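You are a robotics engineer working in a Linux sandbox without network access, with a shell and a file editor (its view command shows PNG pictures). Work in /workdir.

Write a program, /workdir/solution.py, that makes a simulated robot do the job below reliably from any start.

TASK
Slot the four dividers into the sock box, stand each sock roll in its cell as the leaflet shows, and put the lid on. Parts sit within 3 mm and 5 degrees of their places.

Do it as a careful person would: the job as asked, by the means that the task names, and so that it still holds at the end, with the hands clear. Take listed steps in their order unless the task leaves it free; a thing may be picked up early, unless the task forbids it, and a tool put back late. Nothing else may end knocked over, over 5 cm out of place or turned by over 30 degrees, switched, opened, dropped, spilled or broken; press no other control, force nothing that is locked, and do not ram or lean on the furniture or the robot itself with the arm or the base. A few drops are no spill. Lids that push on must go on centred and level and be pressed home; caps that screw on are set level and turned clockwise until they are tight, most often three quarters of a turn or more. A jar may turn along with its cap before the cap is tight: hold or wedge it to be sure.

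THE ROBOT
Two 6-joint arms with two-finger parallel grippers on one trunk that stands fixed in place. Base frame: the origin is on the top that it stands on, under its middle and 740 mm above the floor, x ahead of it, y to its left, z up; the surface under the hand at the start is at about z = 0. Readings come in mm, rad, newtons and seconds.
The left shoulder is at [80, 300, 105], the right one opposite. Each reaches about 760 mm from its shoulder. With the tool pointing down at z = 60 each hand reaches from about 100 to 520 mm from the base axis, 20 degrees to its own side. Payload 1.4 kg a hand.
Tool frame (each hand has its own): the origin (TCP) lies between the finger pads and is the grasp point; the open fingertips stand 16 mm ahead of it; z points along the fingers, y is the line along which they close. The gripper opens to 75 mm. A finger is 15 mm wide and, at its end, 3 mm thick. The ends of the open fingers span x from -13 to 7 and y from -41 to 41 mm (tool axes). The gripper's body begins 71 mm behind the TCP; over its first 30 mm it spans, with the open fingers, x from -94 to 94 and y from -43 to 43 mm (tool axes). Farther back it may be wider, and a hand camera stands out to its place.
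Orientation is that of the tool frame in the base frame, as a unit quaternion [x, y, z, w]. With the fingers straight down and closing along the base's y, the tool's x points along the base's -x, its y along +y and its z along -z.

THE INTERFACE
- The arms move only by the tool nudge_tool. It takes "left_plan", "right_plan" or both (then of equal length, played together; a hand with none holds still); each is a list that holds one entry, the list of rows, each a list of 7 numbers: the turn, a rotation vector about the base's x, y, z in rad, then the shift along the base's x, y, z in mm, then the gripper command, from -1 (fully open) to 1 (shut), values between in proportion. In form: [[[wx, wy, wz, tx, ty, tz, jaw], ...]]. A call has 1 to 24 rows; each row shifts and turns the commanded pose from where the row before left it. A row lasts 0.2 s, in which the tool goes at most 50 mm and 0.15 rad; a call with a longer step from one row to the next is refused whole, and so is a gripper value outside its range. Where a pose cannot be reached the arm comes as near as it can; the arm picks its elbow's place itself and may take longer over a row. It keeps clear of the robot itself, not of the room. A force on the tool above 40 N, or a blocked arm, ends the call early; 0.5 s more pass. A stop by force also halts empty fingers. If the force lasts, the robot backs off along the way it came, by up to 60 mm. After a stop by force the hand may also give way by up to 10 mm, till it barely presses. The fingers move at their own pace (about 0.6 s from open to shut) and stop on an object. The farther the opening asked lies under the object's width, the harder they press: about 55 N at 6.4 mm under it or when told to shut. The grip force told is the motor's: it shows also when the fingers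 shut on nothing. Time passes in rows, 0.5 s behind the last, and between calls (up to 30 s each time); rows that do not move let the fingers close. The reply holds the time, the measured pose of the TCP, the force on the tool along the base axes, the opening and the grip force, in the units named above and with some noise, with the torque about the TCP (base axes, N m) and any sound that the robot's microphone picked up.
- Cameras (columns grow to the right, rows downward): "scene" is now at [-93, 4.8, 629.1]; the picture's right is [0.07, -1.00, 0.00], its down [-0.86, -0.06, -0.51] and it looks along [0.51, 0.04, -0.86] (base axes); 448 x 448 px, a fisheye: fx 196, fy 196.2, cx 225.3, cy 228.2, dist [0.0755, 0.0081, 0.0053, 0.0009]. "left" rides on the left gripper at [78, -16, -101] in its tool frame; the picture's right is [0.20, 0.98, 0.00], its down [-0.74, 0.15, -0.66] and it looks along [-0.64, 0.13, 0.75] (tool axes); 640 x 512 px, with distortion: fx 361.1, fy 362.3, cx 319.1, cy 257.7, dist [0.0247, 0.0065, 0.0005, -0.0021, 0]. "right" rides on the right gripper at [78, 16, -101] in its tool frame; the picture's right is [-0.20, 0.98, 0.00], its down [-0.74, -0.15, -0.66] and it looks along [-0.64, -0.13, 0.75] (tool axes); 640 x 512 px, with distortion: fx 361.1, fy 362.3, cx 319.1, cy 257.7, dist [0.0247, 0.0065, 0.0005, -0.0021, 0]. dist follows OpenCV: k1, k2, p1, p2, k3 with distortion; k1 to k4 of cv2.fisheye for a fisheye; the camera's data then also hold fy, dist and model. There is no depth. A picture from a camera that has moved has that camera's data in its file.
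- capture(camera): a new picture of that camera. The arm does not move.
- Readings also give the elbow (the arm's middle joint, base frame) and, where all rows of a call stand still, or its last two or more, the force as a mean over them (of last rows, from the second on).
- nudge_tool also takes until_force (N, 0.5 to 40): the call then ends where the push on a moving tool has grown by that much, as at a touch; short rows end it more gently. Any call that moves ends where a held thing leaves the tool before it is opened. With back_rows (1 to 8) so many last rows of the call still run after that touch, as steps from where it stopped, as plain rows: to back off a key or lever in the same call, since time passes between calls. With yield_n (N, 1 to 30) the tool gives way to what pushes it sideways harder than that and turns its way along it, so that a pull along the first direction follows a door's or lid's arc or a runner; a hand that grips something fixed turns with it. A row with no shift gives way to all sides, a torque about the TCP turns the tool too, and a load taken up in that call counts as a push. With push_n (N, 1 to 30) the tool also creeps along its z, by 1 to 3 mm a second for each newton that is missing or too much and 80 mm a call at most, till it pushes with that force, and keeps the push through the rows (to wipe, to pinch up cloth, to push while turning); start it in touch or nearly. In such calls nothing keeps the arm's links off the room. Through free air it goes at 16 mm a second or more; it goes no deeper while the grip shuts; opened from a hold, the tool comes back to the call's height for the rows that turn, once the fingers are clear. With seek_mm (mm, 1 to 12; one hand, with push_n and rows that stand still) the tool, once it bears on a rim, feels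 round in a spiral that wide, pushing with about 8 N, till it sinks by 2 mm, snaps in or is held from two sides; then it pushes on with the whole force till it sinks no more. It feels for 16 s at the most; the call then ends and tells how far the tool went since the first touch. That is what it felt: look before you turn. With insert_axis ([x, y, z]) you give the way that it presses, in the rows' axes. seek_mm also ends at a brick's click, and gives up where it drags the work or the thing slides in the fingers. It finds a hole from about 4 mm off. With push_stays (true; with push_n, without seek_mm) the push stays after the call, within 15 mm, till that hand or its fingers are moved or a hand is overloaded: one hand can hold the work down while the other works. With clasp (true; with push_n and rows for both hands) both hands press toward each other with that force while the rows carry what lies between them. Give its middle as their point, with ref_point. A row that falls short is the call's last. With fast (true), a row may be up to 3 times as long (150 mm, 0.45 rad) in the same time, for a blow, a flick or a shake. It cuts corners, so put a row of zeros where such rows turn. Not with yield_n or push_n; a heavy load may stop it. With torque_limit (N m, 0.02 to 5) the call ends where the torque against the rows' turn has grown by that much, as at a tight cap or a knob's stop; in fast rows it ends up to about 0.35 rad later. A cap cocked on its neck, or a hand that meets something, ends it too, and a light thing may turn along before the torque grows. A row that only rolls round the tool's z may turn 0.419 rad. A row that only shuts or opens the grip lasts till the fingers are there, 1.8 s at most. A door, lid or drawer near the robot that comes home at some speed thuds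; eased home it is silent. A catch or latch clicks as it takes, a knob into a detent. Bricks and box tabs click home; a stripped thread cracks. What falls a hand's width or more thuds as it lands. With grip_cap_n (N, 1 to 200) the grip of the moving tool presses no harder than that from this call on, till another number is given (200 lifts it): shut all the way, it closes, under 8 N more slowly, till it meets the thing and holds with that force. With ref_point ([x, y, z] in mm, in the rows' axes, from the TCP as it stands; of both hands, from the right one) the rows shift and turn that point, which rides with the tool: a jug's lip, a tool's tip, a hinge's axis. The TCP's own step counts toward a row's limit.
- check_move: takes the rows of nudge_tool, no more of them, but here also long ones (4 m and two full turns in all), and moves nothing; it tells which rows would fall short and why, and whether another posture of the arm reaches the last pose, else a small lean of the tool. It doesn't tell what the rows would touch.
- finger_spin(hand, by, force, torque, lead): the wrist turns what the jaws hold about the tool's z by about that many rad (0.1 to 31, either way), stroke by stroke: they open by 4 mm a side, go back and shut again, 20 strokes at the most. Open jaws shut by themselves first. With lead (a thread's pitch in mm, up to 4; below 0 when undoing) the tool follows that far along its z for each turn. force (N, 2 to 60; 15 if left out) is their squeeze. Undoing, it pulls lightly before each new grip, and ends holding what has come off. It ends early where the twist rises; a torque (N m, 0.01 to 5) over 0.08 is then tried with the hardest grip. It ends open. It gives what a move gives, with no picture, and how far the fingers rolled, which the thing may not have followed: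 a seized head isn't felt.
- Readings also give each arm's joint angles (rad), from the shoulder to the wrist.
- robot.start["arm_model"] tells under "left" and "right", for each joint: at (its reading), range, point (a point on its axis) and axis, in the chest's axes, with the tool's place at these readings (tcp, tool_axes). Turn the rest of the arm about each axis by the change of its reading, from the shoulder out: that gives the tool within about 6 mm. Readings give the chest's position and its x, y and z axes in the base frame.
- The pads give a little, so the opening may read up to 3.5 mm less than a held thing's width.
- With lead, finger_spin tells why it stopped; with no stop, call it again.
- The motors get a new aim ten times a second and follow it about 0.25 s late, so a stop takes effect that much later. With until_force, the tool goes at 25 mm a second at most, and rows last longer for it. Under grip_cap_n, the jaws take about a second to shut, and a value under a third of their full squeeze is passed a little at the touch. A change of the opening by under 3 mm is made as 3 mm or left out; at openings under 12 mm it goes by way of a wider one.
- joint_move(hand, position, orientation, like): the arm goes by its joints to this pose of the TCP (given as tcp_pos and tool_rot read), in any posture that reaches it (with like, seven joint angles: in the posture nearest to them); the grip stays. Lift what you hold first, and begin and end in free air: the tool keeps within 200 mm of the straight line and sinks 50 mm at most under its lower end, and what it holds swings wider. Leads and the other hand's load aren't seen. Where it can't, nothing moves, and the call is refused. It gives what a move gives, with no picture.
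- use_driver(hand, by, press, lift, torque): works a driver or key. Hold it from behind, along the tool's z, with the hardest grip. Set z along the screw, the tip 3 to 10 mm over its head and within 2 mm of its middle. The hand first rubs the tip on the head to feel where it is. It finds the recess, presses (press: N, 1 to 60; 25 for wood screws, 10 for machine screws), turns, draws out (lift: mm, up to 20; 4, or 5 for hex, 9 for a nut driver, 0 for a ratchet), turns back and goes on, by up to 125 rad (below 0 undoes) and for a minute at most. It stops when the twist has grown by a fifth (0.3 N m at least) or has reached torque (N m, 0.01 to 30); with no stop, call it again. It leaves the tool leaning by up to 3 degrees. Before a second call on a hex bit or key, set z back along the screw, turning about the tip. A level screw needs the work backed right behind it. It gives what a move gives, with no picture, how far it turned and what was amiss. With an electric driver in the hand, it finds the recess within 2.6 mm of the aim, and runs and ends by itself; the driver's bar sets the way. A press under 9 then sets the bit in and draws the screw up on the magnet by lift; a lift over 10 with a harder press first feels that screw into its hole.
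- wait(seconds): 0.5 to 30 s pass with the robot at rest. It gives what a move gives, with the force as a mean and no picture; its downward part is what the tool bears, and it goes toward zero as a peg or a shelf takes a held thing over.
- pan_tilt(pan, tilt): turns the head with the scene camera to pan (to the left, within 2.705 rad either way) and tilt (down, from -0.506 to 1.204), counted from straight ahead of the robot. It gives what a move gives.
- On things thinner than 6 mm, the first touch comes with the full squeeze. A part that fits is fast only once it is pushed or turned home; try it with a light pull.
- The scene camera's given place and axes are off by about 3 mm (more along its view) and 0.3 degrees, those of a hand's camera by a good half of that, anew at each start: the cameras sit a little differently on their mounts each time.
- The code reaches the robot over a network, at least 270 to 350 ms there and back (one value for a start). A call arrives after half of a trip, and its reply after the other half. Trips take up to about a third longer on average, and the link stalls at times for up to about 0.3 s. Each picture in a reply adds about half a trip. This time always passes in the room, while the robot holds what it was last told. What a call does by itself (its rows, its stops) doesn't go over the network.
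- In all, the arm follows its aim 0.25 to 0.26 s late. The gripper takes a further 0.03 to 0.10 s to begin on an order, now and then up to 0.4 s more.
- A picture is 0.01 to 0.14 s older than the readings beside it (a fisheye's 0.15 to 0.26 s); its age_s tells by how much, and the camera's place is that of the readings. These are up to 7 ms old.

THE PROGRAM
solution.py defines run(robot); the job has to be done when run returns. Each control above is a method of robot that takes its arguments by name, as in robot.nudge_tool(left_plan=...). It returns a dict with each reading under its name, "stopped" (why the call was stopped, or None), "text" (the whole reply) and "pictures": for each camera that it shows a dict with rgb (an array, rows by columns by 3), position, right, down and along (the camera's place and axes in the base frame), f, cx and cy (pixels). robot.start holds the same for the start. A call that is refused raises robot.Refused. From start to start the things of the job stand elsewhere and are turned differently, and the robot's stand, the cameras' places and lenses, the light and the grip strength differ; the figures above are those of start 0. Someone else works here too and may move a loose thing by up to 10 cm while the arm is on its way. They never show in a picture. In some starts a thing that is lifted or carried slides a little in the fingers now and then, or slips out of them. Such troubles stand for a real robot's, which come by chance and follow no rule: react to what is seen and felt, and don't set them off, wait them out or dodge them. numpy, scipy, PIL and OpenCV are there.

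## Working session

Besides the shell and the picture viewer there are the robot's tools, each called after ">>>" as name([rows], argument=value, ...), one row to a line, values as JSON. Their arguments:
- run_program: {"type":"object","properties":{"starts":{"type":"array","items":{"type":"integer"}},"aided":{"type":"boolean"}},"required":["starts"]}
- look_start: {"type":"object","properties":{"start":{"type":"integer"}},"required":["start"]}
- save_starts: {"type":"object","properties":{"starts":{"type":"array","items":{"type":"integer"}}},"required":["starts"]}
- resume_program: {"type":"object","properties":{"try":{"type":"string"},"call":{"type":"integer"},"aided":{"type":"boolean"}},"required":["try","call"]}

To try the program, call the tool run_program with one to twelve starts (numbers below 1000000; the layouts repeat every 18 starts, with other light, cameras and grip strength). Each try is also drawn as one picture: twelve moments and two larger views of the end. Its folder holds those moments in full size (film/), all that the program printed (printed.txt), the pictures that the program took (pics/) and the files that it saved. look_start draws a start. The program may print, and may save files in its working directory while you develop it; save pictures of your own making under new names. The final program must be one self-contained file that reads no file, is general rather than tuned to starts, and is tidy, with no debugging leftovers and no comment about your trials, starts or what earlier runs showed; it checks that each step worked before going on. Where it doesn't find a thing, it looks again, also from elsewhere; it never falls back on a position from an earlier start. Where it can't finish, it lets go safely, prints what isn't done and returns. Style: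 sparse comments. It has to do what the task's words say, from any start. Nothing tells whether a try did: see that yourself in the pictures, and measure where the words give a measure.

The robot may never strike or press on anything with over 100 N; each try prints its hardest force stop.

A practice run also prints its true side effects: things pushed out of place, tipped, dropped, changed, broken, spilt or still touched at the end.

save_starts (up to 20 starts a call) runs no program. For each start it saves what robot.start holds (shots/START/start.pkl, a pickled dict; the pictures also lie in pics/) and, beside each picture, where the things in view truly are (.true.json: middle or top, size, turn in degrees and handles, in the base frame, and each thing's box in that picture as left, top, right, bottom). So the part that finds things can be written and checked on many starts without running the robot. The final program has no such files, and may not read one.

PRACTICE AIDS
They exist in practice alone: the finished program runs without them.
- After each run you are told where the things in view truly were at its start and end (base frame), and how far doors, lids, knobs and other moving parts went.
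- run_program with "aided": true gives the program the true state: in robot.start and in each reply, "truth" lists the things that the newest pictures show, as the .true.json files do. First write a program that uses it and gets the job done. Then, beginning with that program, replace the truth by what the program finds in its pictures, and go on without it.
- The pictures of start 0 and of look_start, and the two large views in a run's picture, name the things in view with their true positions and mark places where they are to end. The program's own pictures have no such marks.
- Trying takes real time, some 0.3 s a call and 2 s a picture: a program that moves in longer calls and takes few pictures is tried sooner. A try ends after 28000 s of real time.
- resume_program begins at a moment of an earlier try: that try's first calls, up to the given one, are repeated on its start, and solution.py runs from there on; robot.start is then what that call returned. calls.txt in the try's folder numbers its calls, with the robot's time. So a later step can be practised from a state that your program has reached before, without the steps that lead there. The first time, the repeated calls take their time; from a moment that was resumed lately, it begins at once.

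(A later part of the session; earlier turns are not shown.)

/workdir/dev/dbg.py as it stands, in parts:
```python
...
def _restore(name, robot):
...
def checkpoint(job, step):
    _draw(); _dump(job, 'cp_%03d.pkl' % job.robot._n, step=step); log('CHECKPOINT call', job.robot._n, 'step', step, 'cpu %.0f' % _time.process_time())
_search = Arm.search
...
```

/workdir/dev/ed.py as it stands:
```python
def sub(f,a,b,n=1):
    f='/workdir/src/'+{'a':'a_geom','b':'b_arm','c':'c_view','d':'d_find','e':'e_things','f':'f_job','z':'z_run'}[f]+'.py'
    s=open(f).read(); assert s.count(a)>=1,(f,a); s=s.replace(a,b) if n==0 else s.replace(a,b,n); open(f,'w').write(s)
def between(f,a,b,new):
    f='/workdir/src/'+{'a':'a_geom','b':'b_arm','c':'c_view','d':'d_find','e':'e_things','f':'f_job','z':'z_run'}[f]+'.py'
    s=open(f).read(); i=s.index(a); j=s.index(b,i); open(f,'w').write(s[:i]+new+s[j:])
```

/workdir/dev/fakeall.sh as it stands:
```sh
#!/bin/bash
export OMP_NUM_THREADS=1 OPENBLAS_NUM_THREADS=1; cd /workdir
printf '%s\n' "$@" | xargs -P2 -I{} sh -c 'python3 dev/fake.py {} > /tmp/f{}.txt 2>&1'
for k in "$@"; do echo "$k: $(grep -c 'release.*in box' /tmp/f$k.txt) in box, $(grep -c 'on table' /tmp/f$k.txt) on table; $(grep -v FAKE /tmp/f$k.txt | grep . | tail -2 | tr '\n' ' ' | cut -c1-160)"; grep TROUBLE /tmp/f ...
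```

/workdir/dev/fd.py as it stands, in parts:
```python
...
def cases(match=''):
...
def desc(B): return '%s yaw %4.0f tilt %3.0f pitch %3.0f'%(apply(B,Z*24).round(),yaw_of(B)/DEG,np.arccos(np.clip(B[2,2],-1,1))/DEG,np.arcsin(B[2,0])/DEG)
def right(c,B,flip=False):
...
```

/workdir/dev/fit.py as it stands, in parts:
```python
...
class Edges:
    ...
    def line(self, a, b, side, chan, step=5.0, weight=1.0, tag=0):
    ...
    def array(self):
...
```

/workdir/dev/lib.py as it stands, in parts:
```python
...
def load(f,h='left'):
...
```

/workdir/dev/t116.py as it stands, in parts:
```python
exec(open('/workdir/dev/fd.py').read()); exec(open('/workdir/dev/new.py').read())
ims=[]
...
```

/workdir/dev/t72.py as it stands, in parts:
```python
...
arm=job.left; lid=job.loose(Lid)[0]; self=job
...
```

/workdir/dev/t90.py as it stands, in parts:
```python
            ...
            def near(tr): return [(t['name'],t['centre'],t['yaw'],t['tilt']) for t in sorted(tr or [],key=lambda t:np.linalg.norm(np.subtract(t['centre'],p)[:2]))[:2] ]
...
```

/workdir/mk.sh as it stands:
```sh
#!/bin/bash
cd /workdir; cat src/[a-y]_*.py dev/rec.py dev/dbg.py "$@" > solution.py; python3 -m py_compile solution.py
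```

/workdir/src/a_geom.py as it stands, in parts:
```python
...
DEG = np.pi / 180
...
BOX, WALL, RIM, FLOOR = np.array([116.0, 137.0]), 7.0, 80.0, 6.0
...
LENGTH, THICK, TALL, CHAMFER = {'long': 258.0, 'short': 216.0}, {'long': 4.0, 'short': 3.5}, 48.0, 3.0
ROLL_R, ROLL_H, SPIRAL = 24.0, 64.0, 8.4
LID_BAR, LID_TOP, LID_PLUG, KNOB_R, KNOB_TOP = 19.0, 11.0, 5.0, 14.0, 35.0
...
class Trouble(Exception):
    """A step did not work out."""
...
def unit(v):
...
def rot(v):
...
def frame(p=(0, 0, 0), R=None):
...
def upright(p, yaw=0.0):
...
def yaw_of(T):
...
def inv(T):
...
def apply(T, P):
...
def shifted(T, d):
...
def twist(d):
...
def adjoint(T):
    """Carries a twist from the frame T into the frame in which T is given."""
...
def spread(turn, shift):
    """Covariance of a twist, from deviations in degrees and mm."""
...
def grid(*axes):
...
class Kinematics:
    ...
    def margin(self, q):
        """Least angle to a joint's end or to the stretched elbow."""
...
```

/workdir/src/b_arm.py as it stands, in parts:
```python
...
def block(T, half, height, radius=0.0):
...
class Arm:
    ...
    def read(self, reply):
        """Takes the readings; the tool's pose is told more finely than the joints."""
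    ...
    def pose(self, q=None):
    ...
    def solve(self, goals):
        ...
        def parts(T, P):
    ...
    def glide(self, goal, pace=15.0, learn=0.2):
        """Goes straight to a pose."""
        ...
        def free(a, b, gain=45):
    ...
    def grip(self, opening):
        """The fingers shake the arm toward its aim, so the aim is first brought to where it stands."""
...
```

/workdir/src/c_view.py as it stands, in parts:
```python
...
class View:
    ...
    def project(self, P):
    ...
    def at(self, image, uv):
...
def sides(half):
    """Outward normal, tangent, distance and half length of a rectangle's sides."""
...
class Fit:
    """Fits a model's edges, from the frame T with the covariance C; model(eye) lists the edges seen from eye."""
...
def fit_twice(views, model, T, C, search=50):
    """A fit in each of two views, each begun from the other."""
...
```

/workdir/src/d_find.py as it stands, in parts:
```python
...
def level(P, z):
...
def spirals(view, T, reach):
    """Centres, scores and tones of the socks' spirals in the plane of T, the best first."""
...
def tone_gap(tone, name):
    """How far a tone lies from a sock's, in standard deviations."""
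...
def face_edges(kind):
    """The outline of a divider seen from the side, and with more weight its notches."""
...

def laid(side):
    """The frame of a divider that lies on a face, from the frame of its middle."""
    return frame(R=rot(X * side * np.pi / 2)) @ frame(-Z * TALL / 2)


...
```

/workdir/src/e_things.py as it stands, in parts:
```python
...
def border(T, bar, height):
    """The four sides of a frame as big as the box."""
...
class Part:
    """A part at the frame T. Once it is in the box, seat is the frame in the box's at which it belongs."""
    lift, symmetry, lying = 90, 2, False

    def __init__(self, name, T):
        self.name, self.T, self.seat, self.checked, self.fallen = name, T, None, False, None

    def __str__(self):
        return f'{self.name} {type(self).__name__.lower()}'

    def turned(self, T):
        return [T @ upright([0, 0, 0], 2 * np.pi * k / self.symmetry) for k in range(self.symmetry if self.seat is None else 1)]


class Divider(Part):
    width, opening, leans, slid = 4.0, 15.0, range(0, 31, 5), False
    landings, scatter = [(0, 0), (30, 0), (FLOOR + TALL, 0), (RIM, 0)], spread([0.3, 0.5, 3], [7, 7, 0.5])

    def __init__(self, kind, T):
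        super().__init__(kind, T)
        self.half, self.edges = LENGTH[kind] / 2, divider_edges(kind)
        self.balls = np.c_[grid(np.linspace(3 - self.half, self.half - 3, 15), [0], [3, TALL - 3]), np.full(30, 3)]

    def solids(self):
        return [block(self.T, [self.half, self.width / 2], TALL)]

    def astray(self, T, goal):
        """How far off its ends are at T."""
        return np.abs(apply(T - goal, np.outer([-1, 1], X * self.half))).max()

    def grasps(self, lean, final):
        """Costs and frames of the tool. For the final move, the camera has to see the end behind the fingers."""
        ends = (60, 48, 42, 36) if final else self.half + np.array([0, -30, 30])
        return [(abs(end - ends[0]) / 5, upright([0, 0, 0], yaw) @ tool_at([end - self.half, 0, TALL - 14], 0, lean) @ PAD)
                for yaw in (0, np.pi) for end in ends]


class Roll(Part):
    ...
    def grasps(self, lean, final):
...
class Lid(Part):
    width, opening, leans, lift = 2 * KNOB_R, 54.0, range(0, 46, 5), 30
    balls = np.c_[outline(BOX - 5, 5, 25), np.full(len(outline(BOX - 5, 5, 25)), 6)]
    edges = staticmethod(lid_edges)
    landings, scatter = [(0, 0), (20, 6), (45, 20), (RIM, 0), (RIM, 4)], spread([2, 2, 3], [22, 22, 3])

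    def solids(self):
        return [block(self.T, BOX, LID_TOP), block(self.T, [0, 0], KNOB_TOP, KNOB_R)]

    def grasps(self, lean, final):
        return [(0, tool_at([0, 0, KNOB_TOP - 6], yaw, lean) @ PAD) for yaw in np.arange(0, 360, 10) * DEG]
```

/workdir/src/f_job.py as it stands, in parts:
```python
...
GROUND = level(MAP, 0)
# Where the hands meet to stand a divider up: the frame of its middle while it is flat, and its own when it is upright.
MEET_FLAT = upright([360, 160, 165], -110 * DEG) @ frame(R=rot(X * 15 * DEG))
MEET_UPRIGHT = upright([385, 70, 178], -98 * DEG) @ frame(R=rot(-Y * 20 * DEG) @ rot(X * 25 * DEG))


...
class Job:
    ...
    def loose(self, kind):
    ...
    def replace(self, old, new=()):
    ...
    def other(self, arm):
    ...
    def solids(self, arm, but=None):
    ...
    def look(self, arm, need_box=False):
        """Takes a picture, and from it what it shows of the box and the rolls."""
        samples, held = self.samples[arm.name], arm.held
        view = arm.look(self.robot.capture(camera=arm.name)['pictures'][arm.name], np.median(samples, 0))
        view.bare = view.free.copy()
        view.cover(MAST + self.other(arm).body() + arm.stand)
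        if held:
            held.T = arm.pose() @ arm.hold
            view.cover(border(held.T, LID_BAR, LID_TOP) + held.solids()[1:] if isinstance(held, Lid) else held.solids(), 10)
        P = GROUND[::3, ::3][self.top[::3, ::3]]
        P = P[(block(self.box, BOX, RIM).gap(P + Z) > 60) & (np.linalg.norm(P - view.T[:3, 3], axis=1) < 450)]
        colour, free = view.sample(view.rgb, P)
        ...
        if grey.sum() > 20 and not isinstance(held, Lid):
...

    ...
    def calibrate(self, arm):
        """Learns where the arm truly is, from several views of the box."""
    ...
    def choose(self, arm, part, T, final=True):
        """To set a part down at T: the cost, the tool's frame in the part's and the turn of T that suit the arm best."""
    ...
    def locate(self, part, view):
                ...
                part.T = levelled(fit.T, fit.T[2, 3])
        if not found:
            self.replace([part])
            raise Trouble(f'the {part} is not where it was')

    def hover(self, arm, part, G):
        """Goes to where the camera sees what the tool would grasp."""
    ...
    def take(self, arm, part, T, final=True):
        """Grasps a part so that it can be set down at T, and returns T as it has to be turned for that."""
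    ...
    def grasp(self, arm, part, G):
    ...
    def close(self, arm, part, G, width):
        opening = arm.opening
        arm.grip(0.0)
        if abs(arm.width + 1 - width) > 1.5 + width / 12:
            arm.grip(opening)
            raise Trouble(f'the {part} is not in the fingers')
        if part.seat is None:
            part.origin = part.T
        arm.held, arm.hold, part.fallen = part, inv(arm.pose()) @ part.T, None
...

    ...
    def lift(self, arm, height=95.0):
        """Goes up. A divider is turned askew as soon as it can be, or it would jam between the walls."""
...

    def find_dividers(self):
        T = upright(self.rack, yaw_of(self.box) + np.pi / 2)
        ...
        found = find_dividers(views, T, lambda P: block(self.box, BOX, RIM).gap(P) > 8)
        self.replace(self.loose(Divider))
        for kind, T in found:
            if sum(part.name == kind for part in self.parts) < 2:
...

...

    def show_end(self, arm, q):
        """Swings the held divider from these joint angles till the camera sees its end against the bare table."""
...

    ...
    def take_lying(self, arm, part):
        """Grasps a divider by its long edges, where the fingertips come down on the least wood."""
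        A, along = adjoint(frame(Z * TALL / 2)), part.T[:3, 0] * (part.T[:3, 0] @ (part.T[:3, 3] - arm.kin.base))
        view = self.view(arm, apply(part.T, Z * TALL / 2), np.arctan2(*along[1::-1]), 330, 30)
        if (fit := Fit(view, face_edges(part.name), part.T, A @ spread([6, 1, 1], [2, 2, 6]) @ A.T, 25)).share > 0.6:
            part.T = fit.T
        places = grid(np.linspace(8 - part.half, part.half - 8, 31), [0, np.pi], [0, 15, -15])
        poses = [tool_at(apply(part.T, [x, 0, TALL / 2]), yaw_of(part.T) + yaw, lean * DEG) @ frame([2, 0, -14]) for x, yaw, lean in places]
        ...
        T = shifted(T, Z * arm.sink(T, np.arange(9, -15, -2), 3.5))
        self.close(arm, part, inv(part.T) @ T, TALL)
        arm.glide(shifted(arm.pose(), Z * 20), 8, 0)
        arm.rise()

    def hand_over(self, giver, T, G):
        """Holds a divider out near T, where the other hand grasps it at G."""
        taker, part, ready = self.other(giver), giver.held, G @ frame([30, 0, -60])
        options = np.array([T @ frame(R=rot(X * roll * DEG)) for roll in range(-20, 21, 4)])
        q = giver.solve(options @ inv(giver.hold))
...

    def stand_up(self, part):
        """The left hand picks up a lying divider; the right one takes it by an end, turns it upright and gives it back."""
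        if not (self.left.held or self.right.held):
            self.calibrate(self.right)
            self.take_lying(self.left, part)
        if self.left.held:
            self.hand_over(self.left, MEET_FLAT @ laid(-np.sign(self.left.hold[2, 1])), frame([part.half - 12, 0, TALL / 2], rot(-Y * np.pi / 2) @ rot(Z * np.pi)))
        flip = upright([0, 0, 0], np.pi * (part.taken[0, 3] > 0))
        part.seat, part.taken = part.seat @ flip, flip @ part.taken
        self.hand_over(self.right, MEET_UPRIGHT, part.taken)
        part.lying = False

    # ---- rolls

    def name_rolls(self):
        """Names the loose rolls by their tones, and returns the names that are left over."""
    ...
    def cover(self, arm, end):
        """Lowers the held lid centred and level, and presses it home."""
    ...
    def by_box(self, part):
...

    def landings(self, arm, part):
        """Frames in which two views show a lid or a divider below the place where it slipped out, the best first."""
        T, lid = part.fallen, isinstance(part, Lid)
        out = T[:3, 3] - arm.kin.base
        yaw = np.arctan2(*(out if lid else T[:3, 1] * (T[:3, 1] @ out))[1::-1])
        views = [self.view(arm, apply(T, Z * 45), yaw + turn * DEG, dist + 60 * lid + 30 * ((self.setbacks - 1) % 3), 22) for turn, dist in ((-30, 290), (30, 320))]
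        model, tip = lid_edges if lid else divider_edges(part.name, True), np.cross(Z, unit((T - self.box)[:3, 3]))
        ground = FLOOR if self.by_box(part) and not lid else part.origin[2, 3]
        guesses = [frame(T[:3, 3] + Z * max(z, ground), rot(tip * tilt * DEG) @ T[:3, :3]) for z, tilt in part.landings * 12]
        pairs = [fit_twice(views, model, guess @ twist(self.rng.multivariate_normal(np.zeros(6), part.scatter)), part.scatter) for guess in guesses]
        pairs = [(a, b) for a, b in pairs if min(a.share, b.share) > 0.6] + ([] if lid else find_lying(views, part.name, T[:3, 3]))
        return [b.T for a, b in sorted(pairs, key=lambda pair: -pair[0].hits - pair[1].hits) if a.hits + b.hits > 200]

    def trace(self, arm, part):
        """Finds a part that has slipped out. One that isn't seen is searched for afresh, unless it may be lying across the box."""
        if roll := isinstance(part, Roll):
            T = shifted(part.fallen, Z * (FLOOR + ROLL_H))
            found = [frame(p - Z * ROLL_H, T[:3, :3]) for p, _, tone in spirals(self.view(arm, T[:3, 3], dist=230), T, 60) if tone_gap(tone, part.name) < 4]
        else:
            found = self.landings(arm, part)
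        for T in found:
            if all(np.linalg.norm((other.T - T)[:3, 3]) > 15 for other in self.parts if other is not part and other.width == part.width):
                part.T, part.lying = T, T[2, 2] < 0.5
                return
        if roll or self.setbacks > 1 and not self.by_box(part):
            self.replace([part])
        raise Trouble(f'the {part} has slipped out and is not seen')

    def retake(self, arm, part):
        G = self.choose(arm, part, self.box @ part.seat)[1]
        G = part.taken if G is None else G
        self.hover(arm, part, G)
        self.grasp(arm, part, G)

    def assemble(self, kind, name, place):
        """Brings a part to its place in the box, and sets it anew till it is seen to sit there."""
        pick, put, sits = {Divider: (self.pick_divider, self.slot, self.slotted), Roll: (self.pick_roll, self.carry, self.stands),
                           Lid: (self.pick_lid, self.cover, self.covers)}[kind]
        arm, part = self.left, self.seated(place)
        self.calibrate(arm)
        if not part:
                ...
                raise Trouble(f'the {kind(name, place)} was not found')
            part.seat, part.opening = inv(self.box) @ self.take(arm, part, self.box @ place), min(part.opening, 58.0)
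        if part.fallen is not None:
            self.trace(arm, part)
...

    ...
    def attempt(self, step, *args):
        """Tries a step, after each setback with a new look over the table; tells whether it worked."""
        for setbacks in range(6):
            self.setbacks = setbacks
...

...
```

View /tmp/m.png

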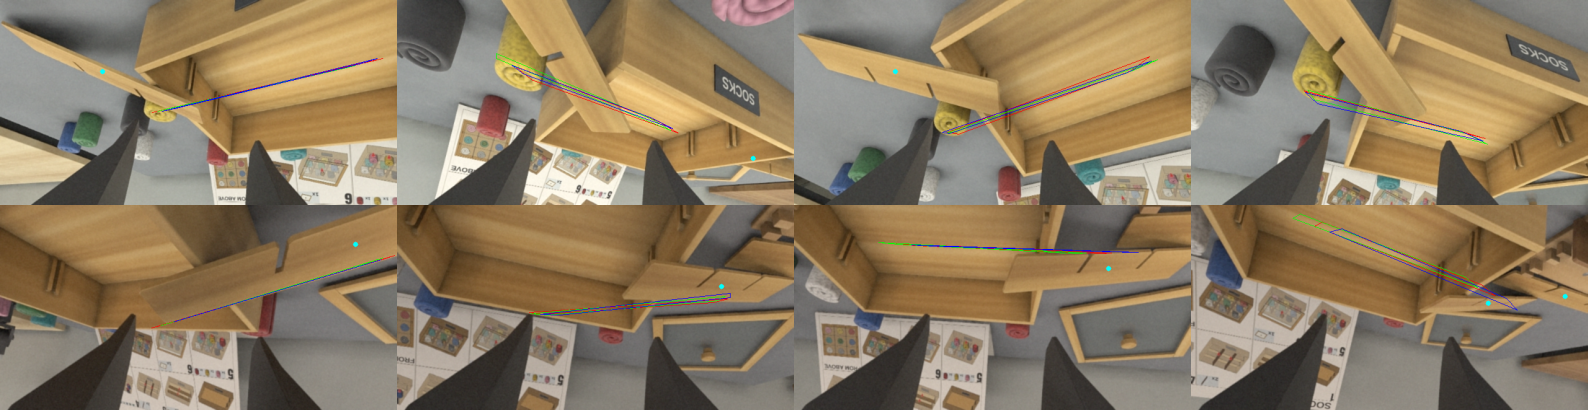

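```bash
cd /workdir && cat > dev/new.py <<'EOF'
def slopes(view, known):
    """Edges as complex numbers, of twice their normal's angle, without those of the known blocks."""
    g = (cv2.Sobel(view.tone, -1, 1, 0) + 1j * cv2.Sobel(view.tone, -1, 0, 1)) ** 2 @ [1, 2, 2]
    new = view.free.copy()
    for solid in known:
        lines = [np.linspace(u * a - t * b, u * a + t * b, 9) + Z * z for u, t, a, b in sides(solid.half[:2]) for z in solid.half[2] * np.array([1, -1])]
        cv2.polylines(new, np.int32(view.project(apply(solid.T, lines))), False, 0, 5)
    g *= new / (np.abs(g) + G0 ** 2)
    return np.float32(np.dstack([g.real, g.imag]))


def likely_poses(views, kind, near, known, rng):
    """Frames of a divider's middle: random poses about the frame near climb toward the edges and the wood in the views."""
    points = np.r_[grid(np.linspace(-0.95, 0.95, 9), [-1, 1]), grid([-1, 1], [-0.5, 0.5]), grid(np.linspace(-0.9, 0.9, 4), [-0.6, 0.6])] * [LENGTH[kind] / 2, TALL / 2]
    fields = [slopes(view, known) for view in views]

    def axes(p):
        return Rot.from_euler('ZYX', p[:, 3:]).as_matrix()

    def rate(p, blur):
        P = p[:, None, :3] + points @ axes(p)[:, :, ::2].transpose(0, 2, 1)
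        score = np.minimum(P[..., 2].min(1) + 3, 0) / 20 - np.linalg.norm(p[:, :2] - near[:2, 3], axis=1) / DD
        for view, field in zip(views, fields):
            uv = view.project(P)
            t = (uv[:, [16, 17, 19, 21]] - uv[:, [0, 1, 18, 20]]) @ [1, 1j]
            broad = np.minimum(np.abs((t[:, 2:] * t[:, :1].conj()).imag / t[:, :1]).mean(1) / BR, 1)
            t, hidden = t[:, [0, 1] * 9 + [2, 2, 3, 3]], 1 - view.at(view.free, uv)
            e = np.clip(-blur * (view.at(cv2.GaussianBlur(field, (0, 0), blur), uv[:, :22]) @ [1, -1j] * t / t.conj()).real, 0, 1) + HID * hidden[:, :22]
            score += broad * (np.sqrt(e[:, 0:18:2].mean(1) * e[:, 1:18:2].mean(1)) + WE * e[:, 18:].mean(1)) - WW * ((1 - view.at(view.wood, uv)) * (1 - hidden))[:, 22:].mean(1)
        return score

    N = 25000
    p = np.concatenate([np.c_[rng.normal(near[:2, 3], 70, (N, 2)), rng.uniform(0, 90, N), rng.laplace([yaw_of(near), 0], [0.5, PI], (N, 2)), rng.uniform(0, np.pi, N)] for _ in range(NB)])
    p = p[np.argsort(-np.concatenate([rate(b, 6) for b in np.split(p, NB)]))[:800]]
    for k, blur in enumerate(np.geomspace(6, 1.3, NR)):
        d = rng.normal(0, [3, 1, 1, 0.01, 0.01, 0.07], (len(p), 24000 // len(p), 6)) * blur * rng.uniform(0.15, 1.2, (len(p), 24000 // len(p), 1))
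        d[:, 0] = 0
        d[..., :3] = d[..., :3] @ axes(p).transpose(0, 2, 1)
        q = (p[:, None] + d).reshape(-1, 6)
        s = rate(q, blur).reshape(len(p), -1)
        p, s = q.reshape(len(p),-1,6)[np.arange(len(p)), s.argmax(1)], s.max(1)
        order = np.argsort(-s)
        p, s = p[order], s[order]
        R = axes(p)
        same = (np.linalg.norm(p[:, None, :3] - p[:, :3], axis=2) < SD) & (np.abs(R[:, :, 0] @ R[:, :, 0].T) > 0.997) & (np.abs(R[:, :, 2] @ R[:, :, 2].T) > 0.95)
        keep = np.flatnonzero(~np.tril(same, -1).any(1))[:max(int(800 * 0.75 ** k), 60)]
        p, s = p[keep], s[keep]
    return [frame(a[:3], R) for a, R in zip(p, axes(p))], s
G0=0.25; HID=0.25; WE=0.5; WW=1.0; NB=4; NR=12; BR=12; DD=1000; PI=0.12; SD=10
EOF
cat > dev/t115.py <<'EOF'
exec(open('/workdir/dev/fd.py').read()); exec(open('/workdir/dev/new.py').read())
exec(sys.argv[1]); out=[]; K=[]
for c in cases(sys.argv[2] if len(sys.argv)>2 else '057,178,283,126_150,130_076,134_0,136_047,160_0,165_1,166_0,125_078,272,127_152,130_292,161_0,163_0,166_2'):
    t0=time.process_time(); F,s=likely_poses(c['V'],c['name'],c['T'],c['known'],np.random.default_rng(0))
    F=[T@frame(-Z*24) for T in F]; k=[i for i,T in enumerate(F) if right(c,T,True)]; K.append(k[0] if k else 99)
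    out.append('%s:%s'%(c['tag'].replace('_start','.')[4:],k[0] if k else '-'))
K=np.array(K); print(sys.argv[1],len(K),'top1',(K<1).sum(),'top8',(K<8).sum(),'any',(K<99).sum(),' '.join(o for o,k in zip(out,K) if k>=8),'cpu %.0f'%(time.process_time()-t0))
EOF
export OMP_NUM_THREADS=1 OPENBLAS_NUM_THREADS=1; printf '%s\n' "pass" "HID=0.45" "G0=0.12" "BR=20;DD=2000" | xargs -P2 -I{} python3 dev/t115.py "{}"
```

```text
HID=0.45 34 top1 18 top8 23 any 24 125_283:- 134_044:- 134_055:- 134_066:- 134_077:- 134_088:- 160_061:- 160_072:25 160_083:- 166_254:- 166_265:- cpu 4
pass 34 top1 24 top8 26 any 26 134_044:- 134_055:- 134_066:- 134_077:- 134_088:- 160_061:- 166_254:- 166_265:- cpu 4
G0=0.12 34 top1 22 top8 24 any 24 134_044:- 134_055:- 134_066:- 134_077:- 134_088:- 160_050:- 160_061:- 160_083:- 166_254:- 166_265:- cpu 3
BR=20;DD=2000 34 top1 22 top8 25 any 25 134_044:- 134_055:- 134_066:- 134_077:- 134_088:- 160_061:- 160_094:- 166_254:- 166_265:- cpu 4
```

```bash
cd /workdir && python3 - <<'EOF'
s=open('/workdir/dev/new.py').read()
s=s.replace("rng.normal(near[:2, 3], 70, (N, 2))","rng.normal(near[:2, 3], far, (N, 2))").replace("for _ in range(NB)])","for far in FAR])").replace("np.split(p, NB)","np.split(p, len(FAR))")
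s+="FAR=(30,50,70,90,110,130)\n"
open('/workdir/dev/new.py','w').write(s)
EOF
cat > dev/t117.py <<'EOF'
exec(open('/workdir/dev/fd.py').read()); exec(open('/workdir/dev/new.py').read())
import itertools
out=[]
for c in itertools.islice(cases(),int(sys.argv[1]),None,2):
    t0=time.process_time(); F,s=likely_poses(c['V'],c['name'],c['T'],c['known'],np.random.default_rng(0))
    A=adjoint(frame(Z*TALL/2)); rows=[]
    for k,T in enumerate(F[:10]):
        for flip in (0,np.pi):
            a,b=fit_twice(c['V'],face_edges(c['name']),T@frame(R=rot(X*flip))@frame(-Z*24),A@spread([5,2,2],4)@A.T,20)
            if min(a.hits,b.hits)>0:
                rows.append((k,s[k],a.hits,b.hits,a.share,b.share,*[f.hit[f.edges[:,10]==1.5].sum() for f in (a,b)],*[f.free[f.edges[:,10]==1.5].sum() for f in (a,b)],right(c,b.T),right(c,b.T,True),b.T[2,2]))
    out.append((c['tag'],np.array(rows,float),[(t['tilt']) for t in c['true']]))
print(time.process_time()-t0)
pickle.dump(out,open('/tmp/t117_%s.pkl'%sys.argv[1],'wb'))
EOF
export OMP_NUM_THREADS=1 OPENBLAS_NUM_THREADS=1; (python3 dev/t117.py 0 & python3 dev/t117.py 1; wait)
cat > dev/t118.py <<'EOF'
import pickle,numpy as np,sys
np.set_printoptions(precision=2,suppress=True,linewidth=200)
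D=sorted(sum((pickle.load(open('/tmp/t117_%d.pkl'%k,'rb')) for k in (0,1)),[]),key=lambda d:d[0])
def ev(key,ok,show=False):
    n=[0,0,0]; txt=[]
    for tag,R,tilt in D:
        G=R[ok(R)] if len(R) else R
        if not len(G):
            n[1]+=1; best=R[R[:,10]==1] if len(R) else R
            txt.append('%s none %s %s'%(tag[1:].replace('_start','.'),tilt,best[key(best).argmax()][:10] if len(best) else '')); continue
        g=G[key(G).argmax()]; n[0 if g[10] else 2]+=1
        if not g[10]: txt.append('%s WRONG %s %s'%(tag,tilt,g))
    print(n)
    if show: print('\n'.join(txt))
ev(lambda R:R[:,2]+R[:,3]+3*(R[:,6]+R[:,7]),lambda R:(R[:,4:6].min(1)>0.55)&(R[:,6]+R[:,7]>28)&(R[:,2]+R[:,3]>200),True)
for sh in (0.45,0.5,0.55):
  for nh in (16,20,24): print(sh,nh,end=' '); ev(lambda R:R[:,2]+R[:,3]+3*(R[:,6]+R[:,7]),lambda R:(R[:,4:6].min(1)>sh)&(R[:,6]+R[:,7]>nh)&(R[:,2]+R[:,3]>200))
EOF
python3 dev/t118.py
```

```text
6.098130663000006
5.961046248999992
[51, 22, 3]
42.125_078 none [0, 0] [  5.     1.32 148.   155.     0.69   0.7   16.    11.    24.    24.  ]
42.125_272 none [87, 0] [  1.     1.21  92.   104.     0.75   0.85  15.    10.    23.    16.  ]
42.125_294 none [87, 0] [  0.     1.54 133.   115.     0.84   0.79  16.    11.    24.    21.  ]
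42.125_305 none [87, 0] [  2.     1.22  92.   142.     0.81   0.89  10.    18.    18.    24.  ]
42.126_054 none [0, 0] [  2.     1.15 174.   181.     0.81   0.83   9.    17.    24.    24.  ]
42.127_152 none [0, 0] [  4.     1.21 111.   182.     0.5    0.81  15.    16.    24.    24.  ]
42.128_156 none [0, 0] [  4.     1.64 188.   158.     0.85   0.7   17.    10.    24.    24.  ]
42.128_250 none [2, 0] [  0.     1.95 173.   146.     0.87   0.86  17.    10.    24.    24.  ]
042_start130_281 WRONG [39, 0] [  4.     1.13 113.   115.     0.57   0.58  15.    17.    24.    24.     0.     0.    -0.98]
42.130_292 none [39, 0] [  2.     1.15  78.   153.     0.61   0.81  12.    12.    19.    24.  ]
42.130_303 none [39, 0] [  0.     1.46 110.   131.     0.73   0.76  15.    13.    20.    24.  ]
42.130_314 none [39, 0] 
43.134_044 none [0, 100] 
43.134_055 none [0, 100] 
043_start134_066 WRONG [0, 100] [  0.     1.32 140.    90.     0.64   0.63  19.    16.    24.    24.     0.     0.    -0.13]
43.134_077 none [0, 100] 
50.160_050 none [96, 80] 
50.160_061 none [96, 80] 
50.160_072 none [96, 80] 
50.160_083 none [96, 80] 
050_start161_059 WRONG [4, 32] [  9.     1.28 138.   141.     0.61   0.63  20.    18.    24.    24.     0.     0.     0.89]
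50.164_217 none [90, 0] [  0.     1.37  82.   158.     0.79   0.88   7.    21.    12.    24.  ]
50.165_167 none [116, 0] [  0.     1.72  75.   178.     0.99   0.9    0.    24.     0.    24.  ]
50.166_254 none [165, 0] 
50.166_265 none [165, 0] 
0.45 16 [61, 9, 6]
0.45 20 [61, 10, 5]
0.45 24 [60, 12, 4]
0.5 16 [61, 9, 6]
0.5 20 [61, 10, 5]
0.5 24 [60, 12, 4]
0.55 16 [61, 9, 6]
0.55 20 [61, 10, 5]
0.55 24 [59, 13, 4]
```

```bash
cd /workdir && python3 - <<'EOF'
s=open('dev/t118.py').read(); s=s[:s.index('ev(lambda')]
exec(s)
free=lambda R:R[:,2]/R[:,4]+R[:,3]/R[:,5]
for w in (0,0.3,0.5):
  for sh in (0.64,0.68,0.72):
    for nh in (16,20): print(w,sh,nh,end=' '); ev(lambda R:R[:,2]+R[:,3]-w*free(R)+3*(R[:,6]+R[:,7]),lambda R:(R[:,4:6].mean(1)>sh)&(R[:,6]+R[:,7]>nh)&(R[:,2]+R[:,3]>180))
ev(lambda R:R[:,2]+R[:,3]-0.5*free(R)+3*(R[:,6]+R[:,7]),lambda R:(R[:,4:6].mean(1)>0.68)&(R[:,6]+R[:,7]>20)&(R[:,2]+R[:,3]>180),True)
EOF
```

```text
0 0.64 16 [64, 11, 1]
0 0.64 20 [64, 11, 1]
0 0.68 16 [64, 12, 0]
0 0.68 20 [64, 12, 0]
0 0.72 16 [59, 17, 0]
0 0.72 20 [59, 17, 0]
0.3 0.64 16 [64, 11, 1]
0.3 0.64 20 [64, 11, 1]
0.3 0.68 16 [64, 12, 0]
0.3 0.68 20 [64, 12, 0]
0.3 0.72 16 [59, 17, 0]
0.3 0.72 20 [59, 17, 0]
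0.5 0.64 16 [64, 11, 1]
0.5 0.64 20 [64, 11, 1]
0.5 0.68 16 [64, 12, 0]
0.5 0.68 20 [64, 12, 0]
0.5 0.72 16 [59, 17, 0]
0.5 0.72 20 [59, 17, 0]
[64, 12, 0]
42.130_314 none [39, 0] 
43.134_044 none [0, 100] 
43.134_055 none [0, 100] 
43.134_066 none [0, 100] 
43.134_077 none [0, 100] 
50.160_050 none [96, 80] 
50.160_061 none [96, 80] 
50.160_072 none [96, 80] 
50.160_083 none [96, 80] 
50.161_059 none [4, 32] [  5.     1.38 129.   151.     0.57   0.67  12.    21.    24.    24.  ]
50.166_254 none [165, 0] 
50.166_265 none [165, 0] 
```

```bash
cd /workdir && python3 - <<'EOF'
import sys; sys.path.insert(0,'/workdir/dev')
from ed import *
between('d','def laid(side):','def find_dividers(','''def rolled(T, angle):
    """A divider's frame, turned about its long middle line."""
    return T @ frame(Z * TALL / 2, rot(X * angle)) @ frame(-Z * TALL / 2)


def slopes(view, known):
    """A picture's edges as vectors at twice their normal's angle, without those of the known blocks."""
    g, new = (cv2.Sobel(view.tone, -1, 1, 0) + 1j * cv2.Sobel(view.tone, -1, 0, 1)) ** 2 @ [1, 2, 2], view.free.copy()
    for solid in known:
        lines = [np.linspace(u * a - t * b, u * a + t * b, 9) + Z * s * solid.half[2] for u, t, a, b in sides(solid.half[:2]) for s in (1, -1)]
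        cv2.polylines(new, np.int32(view.project(apply(solid.T, lines))), False, 0, 5)
    g *= new / (np.abs(g) + 0.06)
    return np.float32(np.dstack([g.real, g.imag]))


def likely_poses(views, kind, near, known, rng):
    """Frames of a divider, up or down: random rows of middle, yaw, pitch and roll climb toward edges about wood."""
    def axes(p):
        return Rot.from_euler('ZYX', p[:, 3:]).as_matrix()

    def rate(p, blur):
        P = p[:, None, :3] + points @ axes(p)[:, :, ::2].transpose(0, 2, 1)
        score = np.minimum(P[..., 2].min(1) + 3, 0) / 20 - np.linalg.norm(p[:, :2] - near[:2, 3], axis=1) / 1000
        for view, field in zip(views, fields):
            uv = view.project(P)
            t, free = (uv[:, [16, 17, 19, 21]] - uv[:, [0, 1, 18, 20]]) @ [1, 1j], view.at(view.free, uv)
            broad = np.minimum(np.abs((t[:, 2:] * t[:, :1].conj()).imag / t[:, :1]).mean(1) / 12, 1)
            g = view.at(cv2.GaussianBlur(field, (0, 0), blur), uv[:, :22]) @ [1, -1j] * (t / t.conj())[:, [0, 1] * 9 + [2, 2, 3, 3]]
            seen = np.clip(-blur * g.real, 0, 1) + (1 - free[:, :22]) / 4
            score += broad * (np.sqrt(seen[:, 0:18:2].mean(1) * seen[:, 1:18:2].mean(1)) + seen[:, 18:].mean(1) / 2)
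            score -= ((1 - view.at(view.wood, uv)) * free)[:, 22:].mean(1)
        return score

    points = np.r_[grid(np.linspace(-0.95, 0.95, 9), [-1, 1]), grid([-1, 1], [-0.5, 0.5]), grid(np.linspace(-0.9, 0.9, 4), [-0.6, 0.6])]
    points, fields, n = points * [LENGTH[kind] / 2, TALL / 2], [slopes(view, known) for view in views], 24000
    batches = [np.c_[rng.normal(near[:2, 3], far, (n, 2)), rng.uniform(0, 90, n), rng.laplace([yaw_of(near), 0], [0.5, 0.12], (n, 2)),
                     rng.uniform(0, np.pi, n)] for far in range(30, 131, 20)]
    p = np.concatenate(batches)[np.argsort(-np.concatenate([rate(batch, 6) for batch in batches]))[:800]]
    for k, blur in enumerate(np.geomspace(6, 1.3, 12)):
        shape = len(p), n // len(p)
        d = rng.normal(0, [3, 1, 1, 0.01, 0.01, 0.07], (*shape, 6)) * blur * rng.uniform(0.15, 1.2, (*shape, 1))
        d[:, 0], d[..., :3] = 0, d[..., :3] @ axes(p).transpose(0, 2, 1) * (np.arange(shape[1]) > 0)[:, None]
        score = rate((p[:, None] + d).reshape(-1, 6), blur).reshape(shape)
        p = (p + d[np.arange(len(p)), score.argmax(1)])[np.argsort(-score.max(1))]
        along, _, up = axes(p).transpose(2, 0, 1)
        alike = (np.linalg.norm(p[:, None, :3] - p[:, :3], axis=2) < 10) & (np.abs(along @ along.T) > 0.997) & (np.abs(up @ up.T) > 0.95)
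        p = p[~np.tril(alike, -1).any(1)][:max(int(800 * 0.75 ** k), 60)]
    return [frame(middle, R) @ frame(-Z * TALL / 2) for middle, R in zip(p[:10, :3], axes(p))]


def find_fallen(views, kind, near, known, rng):
    """Frames in which two views show a divider with its notches, however it lies about the frame near; the best first."""
    A, found = adjoint(frame(Z * TALL / 2)), []
    for T in likely_poses(views, kind, near, known, rng):
        for angle in (0, np.pi):
            a, b = fit_twice(views, face_edges(kind), rolled(T, angle), A @ spread([5, 2, 2], 4) @ A.T, 20)
            if min(a.hits, b.hits) and a.hits + b.hits > 180 and a.share + b.share > 1.36:
                if (notches := sum(fit.hit[fit.edges[:, 10] == 1.5].sum() for fit in (a, b))) > 20:
                    found.append((a.score + b.score + 6 * notches, b.T))
    return [T for _, T in sorted(found, key=lambda f: -f[0])]


''')
sub('d',"        d[:, 0], d[..., :3] = 0, d[..., :3] @ axes(p).transpose(0, 2, 1) * (np.arange(shape[1]) > 0)[:, None]\n","        d[:, 0] = 0\n        d[..., :3] = d[..., :3] @ axes(p).transpose(0, 2, 1)\n")

# parts
sub('e',"""    lift, symmetry, lying = 90, 2, False

    def __init__(self, name, T):
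        self.name, self.T, self.seat, self.checked, self.fallen = name, T, None, False, None
""","""    lift, symmetry, lying, checked = 90, 2, False, False
    seat = fallen = taken = None

    def __init__(self, name, T):
        self.name, self.T, self.origin = name, T, T
""")
sub('e',"""        return [T @ upright([0, 0, 0], 2 * np.pi * k / self.symmetry) for k in range(self.symmetry if self.seat is None else 1)]
""","""        ways = self.symmetry if self.seat is None or isinstance(self, Divider) else 1
        return [T @ upright([0, 0, 0], 2 * np.pi * k / ways) for k in range(ways)]
""")
sub('e',"    landings, scatter = [(0, 0), (30, 0), (FLOOR + TALL, 0), (RIM, 0)], spread([0.3, 0.5, 3], [7, 7, 0.5])\n","")
sub('e',"    landings, scatter = [(0, 0), (20, 6), (45, 20), (RIM, 0), (RIM, 4)], spread([2, 2, 3], [22, 22, 3])\n","")
sub('e',"""    def solids(self):
        return [block(self.T, BOX, LID_TOP), block(self.T, [0, 0], KNOB_TOP, KNOB_R)]
""","""    def solids(self):
        return [block(self.T, BOX, LID_TOP), block(self.T, [0, 0], KNOB_TOP, KNOB_R)]

    def opaque(self):
        return border(self.T, LID_BAR, LID_TOP) + self.solids()[1:]
""")
sub('e',"""    def turned(self, T):""","""    def opaque(self):
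        return self.solids()

    def turned(self, T):""")
sub('f',"view.cover(border(held.T, LID_BAR, LID_TOP) + held.solids()[1:] if isinstance(held, Lid) else held.solids(), 10)","view.cover(held.opaque(), 10)")

# job
sub('f',"""# Where the hands meet to stand a divider up: the frame of its middle while it is flat, and its own when it is upright.
MEET_FLAT = upright([360, 160, 165], -110 * DEG) @ frame(R=rot(X * 15 * DEG))
MEET_UPRIGHT = upright([385, 70, 178], -98 * DEG) @ frame(R=rot(-Y * 20 * DEG) @ rot(X * 25 * DEG))
""","""# A fallen divider's frames, but for its roll, where the left hand gives it to the right one and where it gets it back.
MEET = upright([360, 160, 141], -110 * DEG), upright([376, 76, 176], -98 * DEG) @ frame(R=rot(-Y * 20 * DEG))
""")
sub('f',"""        if not found:
            self.replace([part])
            raise Trouble(f'the {part} is not where it was')
""","""        if not found:
            if not isinstance(part, Divider):
                self.replace([part])
            raise Trouble(f'the {part} is not where it was')
""")
sub('f',"""        opening = arm.opening
        arm.grip(0.0)
        if abs(arm.width + 1 - width) > 1.5 + width / 12:
            arm.grip(opening)
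""","""        arm.grip(0.0)
        if abs(arm.width + 1 - width) > 1.5 + width / 12:
            arm.grip(min(max(arm.width, width) + 11, 75.0))
""")
between('f',"        self.replace(self.loose(Divider))\n        for kind, T in found:","    def show_end(","""        known = sorted(self.loose(Divider), key=lambda part: -min((np.linalg.norm((T - part.T)[:3, 3]) for _, T in found), default=0))
        for part in known:  # those that are not found again have been knocked over
            part.fallen = part.T
        self.replace(known)
        for part in [Divider(kind, T) for kind, T in found] + known:
            if sum(other.name == part.name for other in self.parts) < 2:
                self.parts.append(part)

    def pick_divider(self, name, T):
        if self.setbacks or not any(part.name == name and part.fallen is None for part in self.loose(Divider)):
            self.find_dividers()
        return min((part for part in self.loose(Divider) if part.name == name), default=None,
                   key=lambda part: (part.fallen is not None, self.choose(self.left, part, T)[0]))

""")
sub('f','''        """Grasps a divider by its long edges, where the fingertips come down on the least wood."""''','''        """Grasps a divider from above, where the fingertips come down on the least wood."""''')
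sub('f',"""        self.close(arm, part, inv(part.T) @ T, TALL)
        arm.glide(shifted(arm.pose(), Z * 20), 8, 0)
""","""        arm.grip(0.0)
        if by_faces := arm.width < TALL / 2 and abs(part.T[2, 2]) > 0.25:  # a steep one is righted by the fingers
            part.T = rolled(part.T, -np.arctan(part.T[2, 1] / part.T[2, 2]))
        self.close(arm, part, inv(part.T) @ T, part.width if by_faces else TALL)
        arm.glide(shifted(arm.pose(), Z * 20), 8, 0)
""")
sub('f',"""        \"\"\"Holds a divider out near T, where the other hand grasps it at G.\"\"\"""","""        \"\"\"Holds a divider out at T, rolled as suits both arms, and grasps it at G with the other hand.\"\"\"""")
sub('f',"options = np.array([T @ frame(R=rot(X * roll * DEG)) for roll in range(-20, 21, 4)])","options = np.array([rolled(T, roll * DEG) for roll in range(0, 360, 4)])")
between('f',"        if not (self.left.held or self.right.held):","    # ---- rolls","""        if not (self.left.held or self.right.held):
            lies, part.T = part.T, self.box @ part.seat
            _, G, end = self.choose(self.left, part, part.T)
            flip = upright([0, 0, 0], np.pi * (G[0, 3] > 0))
            part.T, part.seat, part.taken = lies, inv(self.box) @ end @ flip, flip @ G
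            self.calibrate(self.right)
            self.take_lying(self.left, part)
        if self.left.held:
            self.hand_over(self.left, MEET[0], frame([part.half - 12, 0, TALL / 2], rot(-Y * np.pi / 2) @ rot(Z * np.pi)))
        self.hand_over(self.right, MEET[1], part.taken)
        part.lying = False

""")
between('f',"    def landings(","    def assemble(",'''    def landings(self, arm, part):
        """Frames in which the camera finds a part below the place where it fell, the best first."""
        T, out = part.fallen, part.fallen[:3, 3] - arm.kin.base
        if isinstance(part, Roll):
            T = shifted(T, Z * (FLOOR + ROLL_H))
            found = spirals(self.view(arm, T[:3, 3], dist=230), T, 60)
            return [frame(p - Z * ROLL_H, T[:3, :3]) for p, _, tone in found if tone_gap(tone, part.name) < 4]
        if isinstance(part, Lid):
            views = [self.view(arm, apply(T, Z * 45), np.arctan2(*out[1::-1]) + turn * DEG, 365 + turn / 2 + 30 * ((self.setbacks - 1) % 3), 22) for turn in (-30, 30)]
            tip, C = np.cross(Z, unit((T - self.box)[:3, 3])), spread([2, 2, 3], [22, 22, 3])
            guesses = [frame(T[:3, 3] + Z * z, rot(tip * tilt * DEG) @ T[:3, :3]) for z, tilt in [(0, 0), (20, 6), (45, 20), (RIM, 0), (RIM, 4)] * 12]
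            pairs = [fit_twice(views, lid_edges, guess @ twist(self.rng.multivariate_normal(np.zeros(6), C)), C) for guess in guesses]
            return [b.T for a, b in sorted(pairs, key=lambda pair: -pair[0].hits - pair[1].hits) if min(a.share, b.share) > 0.6 and a.hits + b.hits > 200]
        across = np.cross(Z, T[:3, 0])
        yaw = np.arctan2(*(across * (across @ out))[1::-1]) + 60 * DEG * (self.setbacks % 3 - 1)
        views = [self.view(arm, level(T[:3, 3], 45), yaw + turn * DEG, 300 + turn / 2 + 25 * min(self.setbacks, 4), 22) for turn in (-30, 30)]
        known = [solid for other in self.parts if other.fallen is None and not isinstance(other, Roll) for solid in other.opaque()]
        return find_fallen(views, part.name, T, known + border(self.box, WALL, RIM) + [block(self.box, BOX - WALL, FLOOR)], self.rng)

    def trace(self, arm, part):
        """Finds a part that has fallen. One that isn't seen is searched for afresh, unless it may be lying across the box."""
        others = [other.T for other in self.parts if type(other) is type(part) and other.fallen is None]
        for T in self.landings(arm, part):
            if all(np.linalg.norm(apply(other - T, Z * TALL / 2)) > 15 for other in others):
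                part.T, part.lying = T, isinstance(part, Divider) and T[2, 2] < 0.92
                return
        if isinstance(part, Roll) or self.setbacks > 1 and not self.by_box(part):
            self.forget(part)
        raise Trouble(f'the {part} has fallen and is not seen')

    def forget(self, part):
        """Gives a part's place up; a divider stays on record, for it may have to be picked up where it was."""
        part.seat = None
        if not isinstance(part, Divider):
            self.replace([part])

    def retake(self, arm, part):
        part.opening = np.clip(part.opening, 26, 58)
        _, G, end = self.choose(arm, part, self.box @ part.seat)
        if G is not None:
            part.taken, part.seat = G, inv(self.box) @ end
        if part.taken is None:
            raise Trouble(f'no grasp on the {part}')
        self.hover(arm, part, part.taken)
        self.grasp(arm, part, part.taken)

''')
sub('f',"""            if not isinstance(part, Divider):
                self.replace([part])
            raise Trouble(f'the {part} is not where it was')""","""            self.forget(part)
            raise Trouble(f'the {part} is not where it was')""")
sub('f',"""            part.seat, part.opening = inv(self.box) @ self.take(arm, part, self.box @ place), min(part.opening, 58.0)
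""","""            part.seat = inv(self.box) @ self.take(arm, part, self.box @ place) if part.fallen is None else place
""")
sub('f',"""                self.replace([part])
        self.lift(arm)""","""                self.forget(part)
        self.lift(arm)""")
sub('f',"for setbacks in range(6):","for setbacks in range(8):")
EOF
grep -n "opening\|\.origin\|laid(" src/f_job.py | cut -c1-170; cat > dev/t119.py <<'EOF'
exec(open('/workdir/dev/off.py').read())
job,S=_restore('runs/044_start139/dbg/trouble_084.pkl_',None)
L,R=job.arms
print((MEET[1]@frame(Z*24))[:3,3],(upright([385, 70, 178], -98 * DEG) @ frame(R=rot(-Y * 20 * DEG) @ rot(X * 25 * DEG))@frame(Z*24))[:3,3])
rolls=np.arange(-180,180,4)
for kind in ('long','short'):
    d=Divider(kind,frame()); END=frame([d.half - 12, 0, TALL / 2], rot(-Y * np.pi / 2) @ rot(Z * np.pi))
    for lean in (0,10,20):
      out=[]
      for c,G in d.grasps(lean*DEG,True)[:4]:
        opt=np.array([rolled(MEET[1],r*DEG) for r in rolls]); m=np.min([R.kin.margin(R.solve(opt@END))]+[L.kin.margin(L.solve(opt@e)) for e in (G,G@frame([30,0,-60]))],0)
        out.append('%d:%.2f'%(rolls[m.argmax()],m.max()))
      print(kind,lean,*out,G[0,3])
EOF
python3 dev/t119.py
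```

```text
162:        arm.opening = 0.0 if arm.held else 75.0
211:                costs = abs(lean) / 2 + self.vary(len(costs)) + costs + self.rate(arm, [part.T @ G for G in grasps], 15, solids, part.opening)
232:        arm.opening = min(part.opening + 35, 75.0)
247:            if np.linalg.norm((part.T - before)[:3, 3]) < 12 and self.rate(arm, [part.T @ G], 15, self.solids(arm, part), part.opening)[0] < np.inf:
252:    def approach(self, arm, T, opening):
254:        arm.grip(opening)
261:        self.approach(arm, part.T @ G, part.opening)
271:            part.origin = part.T
438:        T, arm.opening = poses[cost.argmin()], 68.0
457:        part.T, taker.opening = giver.pose() @ giver.hold, 50.0
643:        part.opening = np.clip(part.opening, 26, 58)
690:            self.carry(arm, part.origin)
[377.14  84.13 198.55] [375.99  78.78 198.44]
long 0 52:0.68 52:0.68 52:0.68 52:0.68 -95.0
long 10 48:0.68 48:0.68 48:0.68 48:0.68 -95.83785639435906
long 20 48:0.68 48:0.68 48:0.66 48:0.63 -96.58948595820016
short 0 52:0.73 52:0.73 52:0.73 52:0.73 -74.0
short 10 48:0.73 48:0.73 48:0.73 48:0.73 -74.83785639435906
short 20 44:0.72 44:0.72 44:0.70 48:0.69 -75.58948595820016
```

```bash
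cd /workdir && cat > dev/t120.py <<'EOF'
exec(open('/workdir/dev/fd.py').read())
import itertools
n=[0,0,0]; bad=[]
for c in itertools.islice(cases(),int(sys.argv[1]),None,2):
    t0=time.process_time(); F=find_fallen(c['V'],c['name'],c['T'],c['known'],np.random.default_rng(1))
    k=1 if not F else 0 if right(c,F[0]) else 2; n[k]+=1
    if k: bad.append(c['tag'][4:]+('' if k==1 else ' WRONG '+desc(F[0])))
print(n,bad,time.process_time()-t0)
EOF
export OMP_NUM_THREADS=1 OPENBLAS_NUM_THREADS=1; (python3 dev/t120.py 0 & python3 dev/t120.py 1; wait); ./mk.sh dev/r1.py; dev/fakeall.sh 7; cat dev/opt.txt
```

```text
[32, 6, 0] ['start134_044', 'start134_066', 'start134_088', 'start160_061', 'start160_083', 'start166_254'] 5.6993701300000055
[29, 7, 2] ['start125_078 WRONG [354. 279.  66.] yaw   71 tilt 132 pitch -20', 'start127_152', 'start130_314', 'start134_055', 'start134_077', 'start160_072', 'start161_059', 'start166_059 WRONG [311. 551.  55.] yaw   46 tilt 110 pitch -24', 'start166_265'] 5.460049424000005
7: 4 in box, 0 on table; checked 4 calls 220 done 7 time 392 cpu 17 
TROUBLE 34 Trouble('forced drop') attempt:1768/assemble:1737/slot:1459/lift:1360/rise:424/follow:370
TROUBLE 136 Trouble('forced drop') attempt:1768/assemble:1737/slot:1461/show_end:1450/travel:1121/travel:449/follow:370
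dict(steps=[0,1,2,3], drops=[0,2], rows=(8,36))
```

```bash
cd /workdir && python3 - <<'EOF'
import sys; sys.path.insert(0,'/workdir/dev')
from ed import *
sub('f',"""        if (fit := Fit(view, face_edges(part.name), part.T, A @ spread([6, 1, 1], [2, 2, 6]) @ A.T, 25)).share > 0.6:
            part.T = fit.T
""","""        if (fit := Fit(view, face_edges(part.name), part.T, A @ spread([6, 1, 1], [2, 2, 6]) @ A.T, 25)).share < 0.6:
            raise Trouble(f'the {part} does not lie as it seemed')
        part.T = fit.T
""")
sub('d',"zip(p[:10, :3], axes(p))","zip(p[:16, :3], axes(p))")
EOF
./mk.sh dev/r1.py
```

```text
(no output)
```

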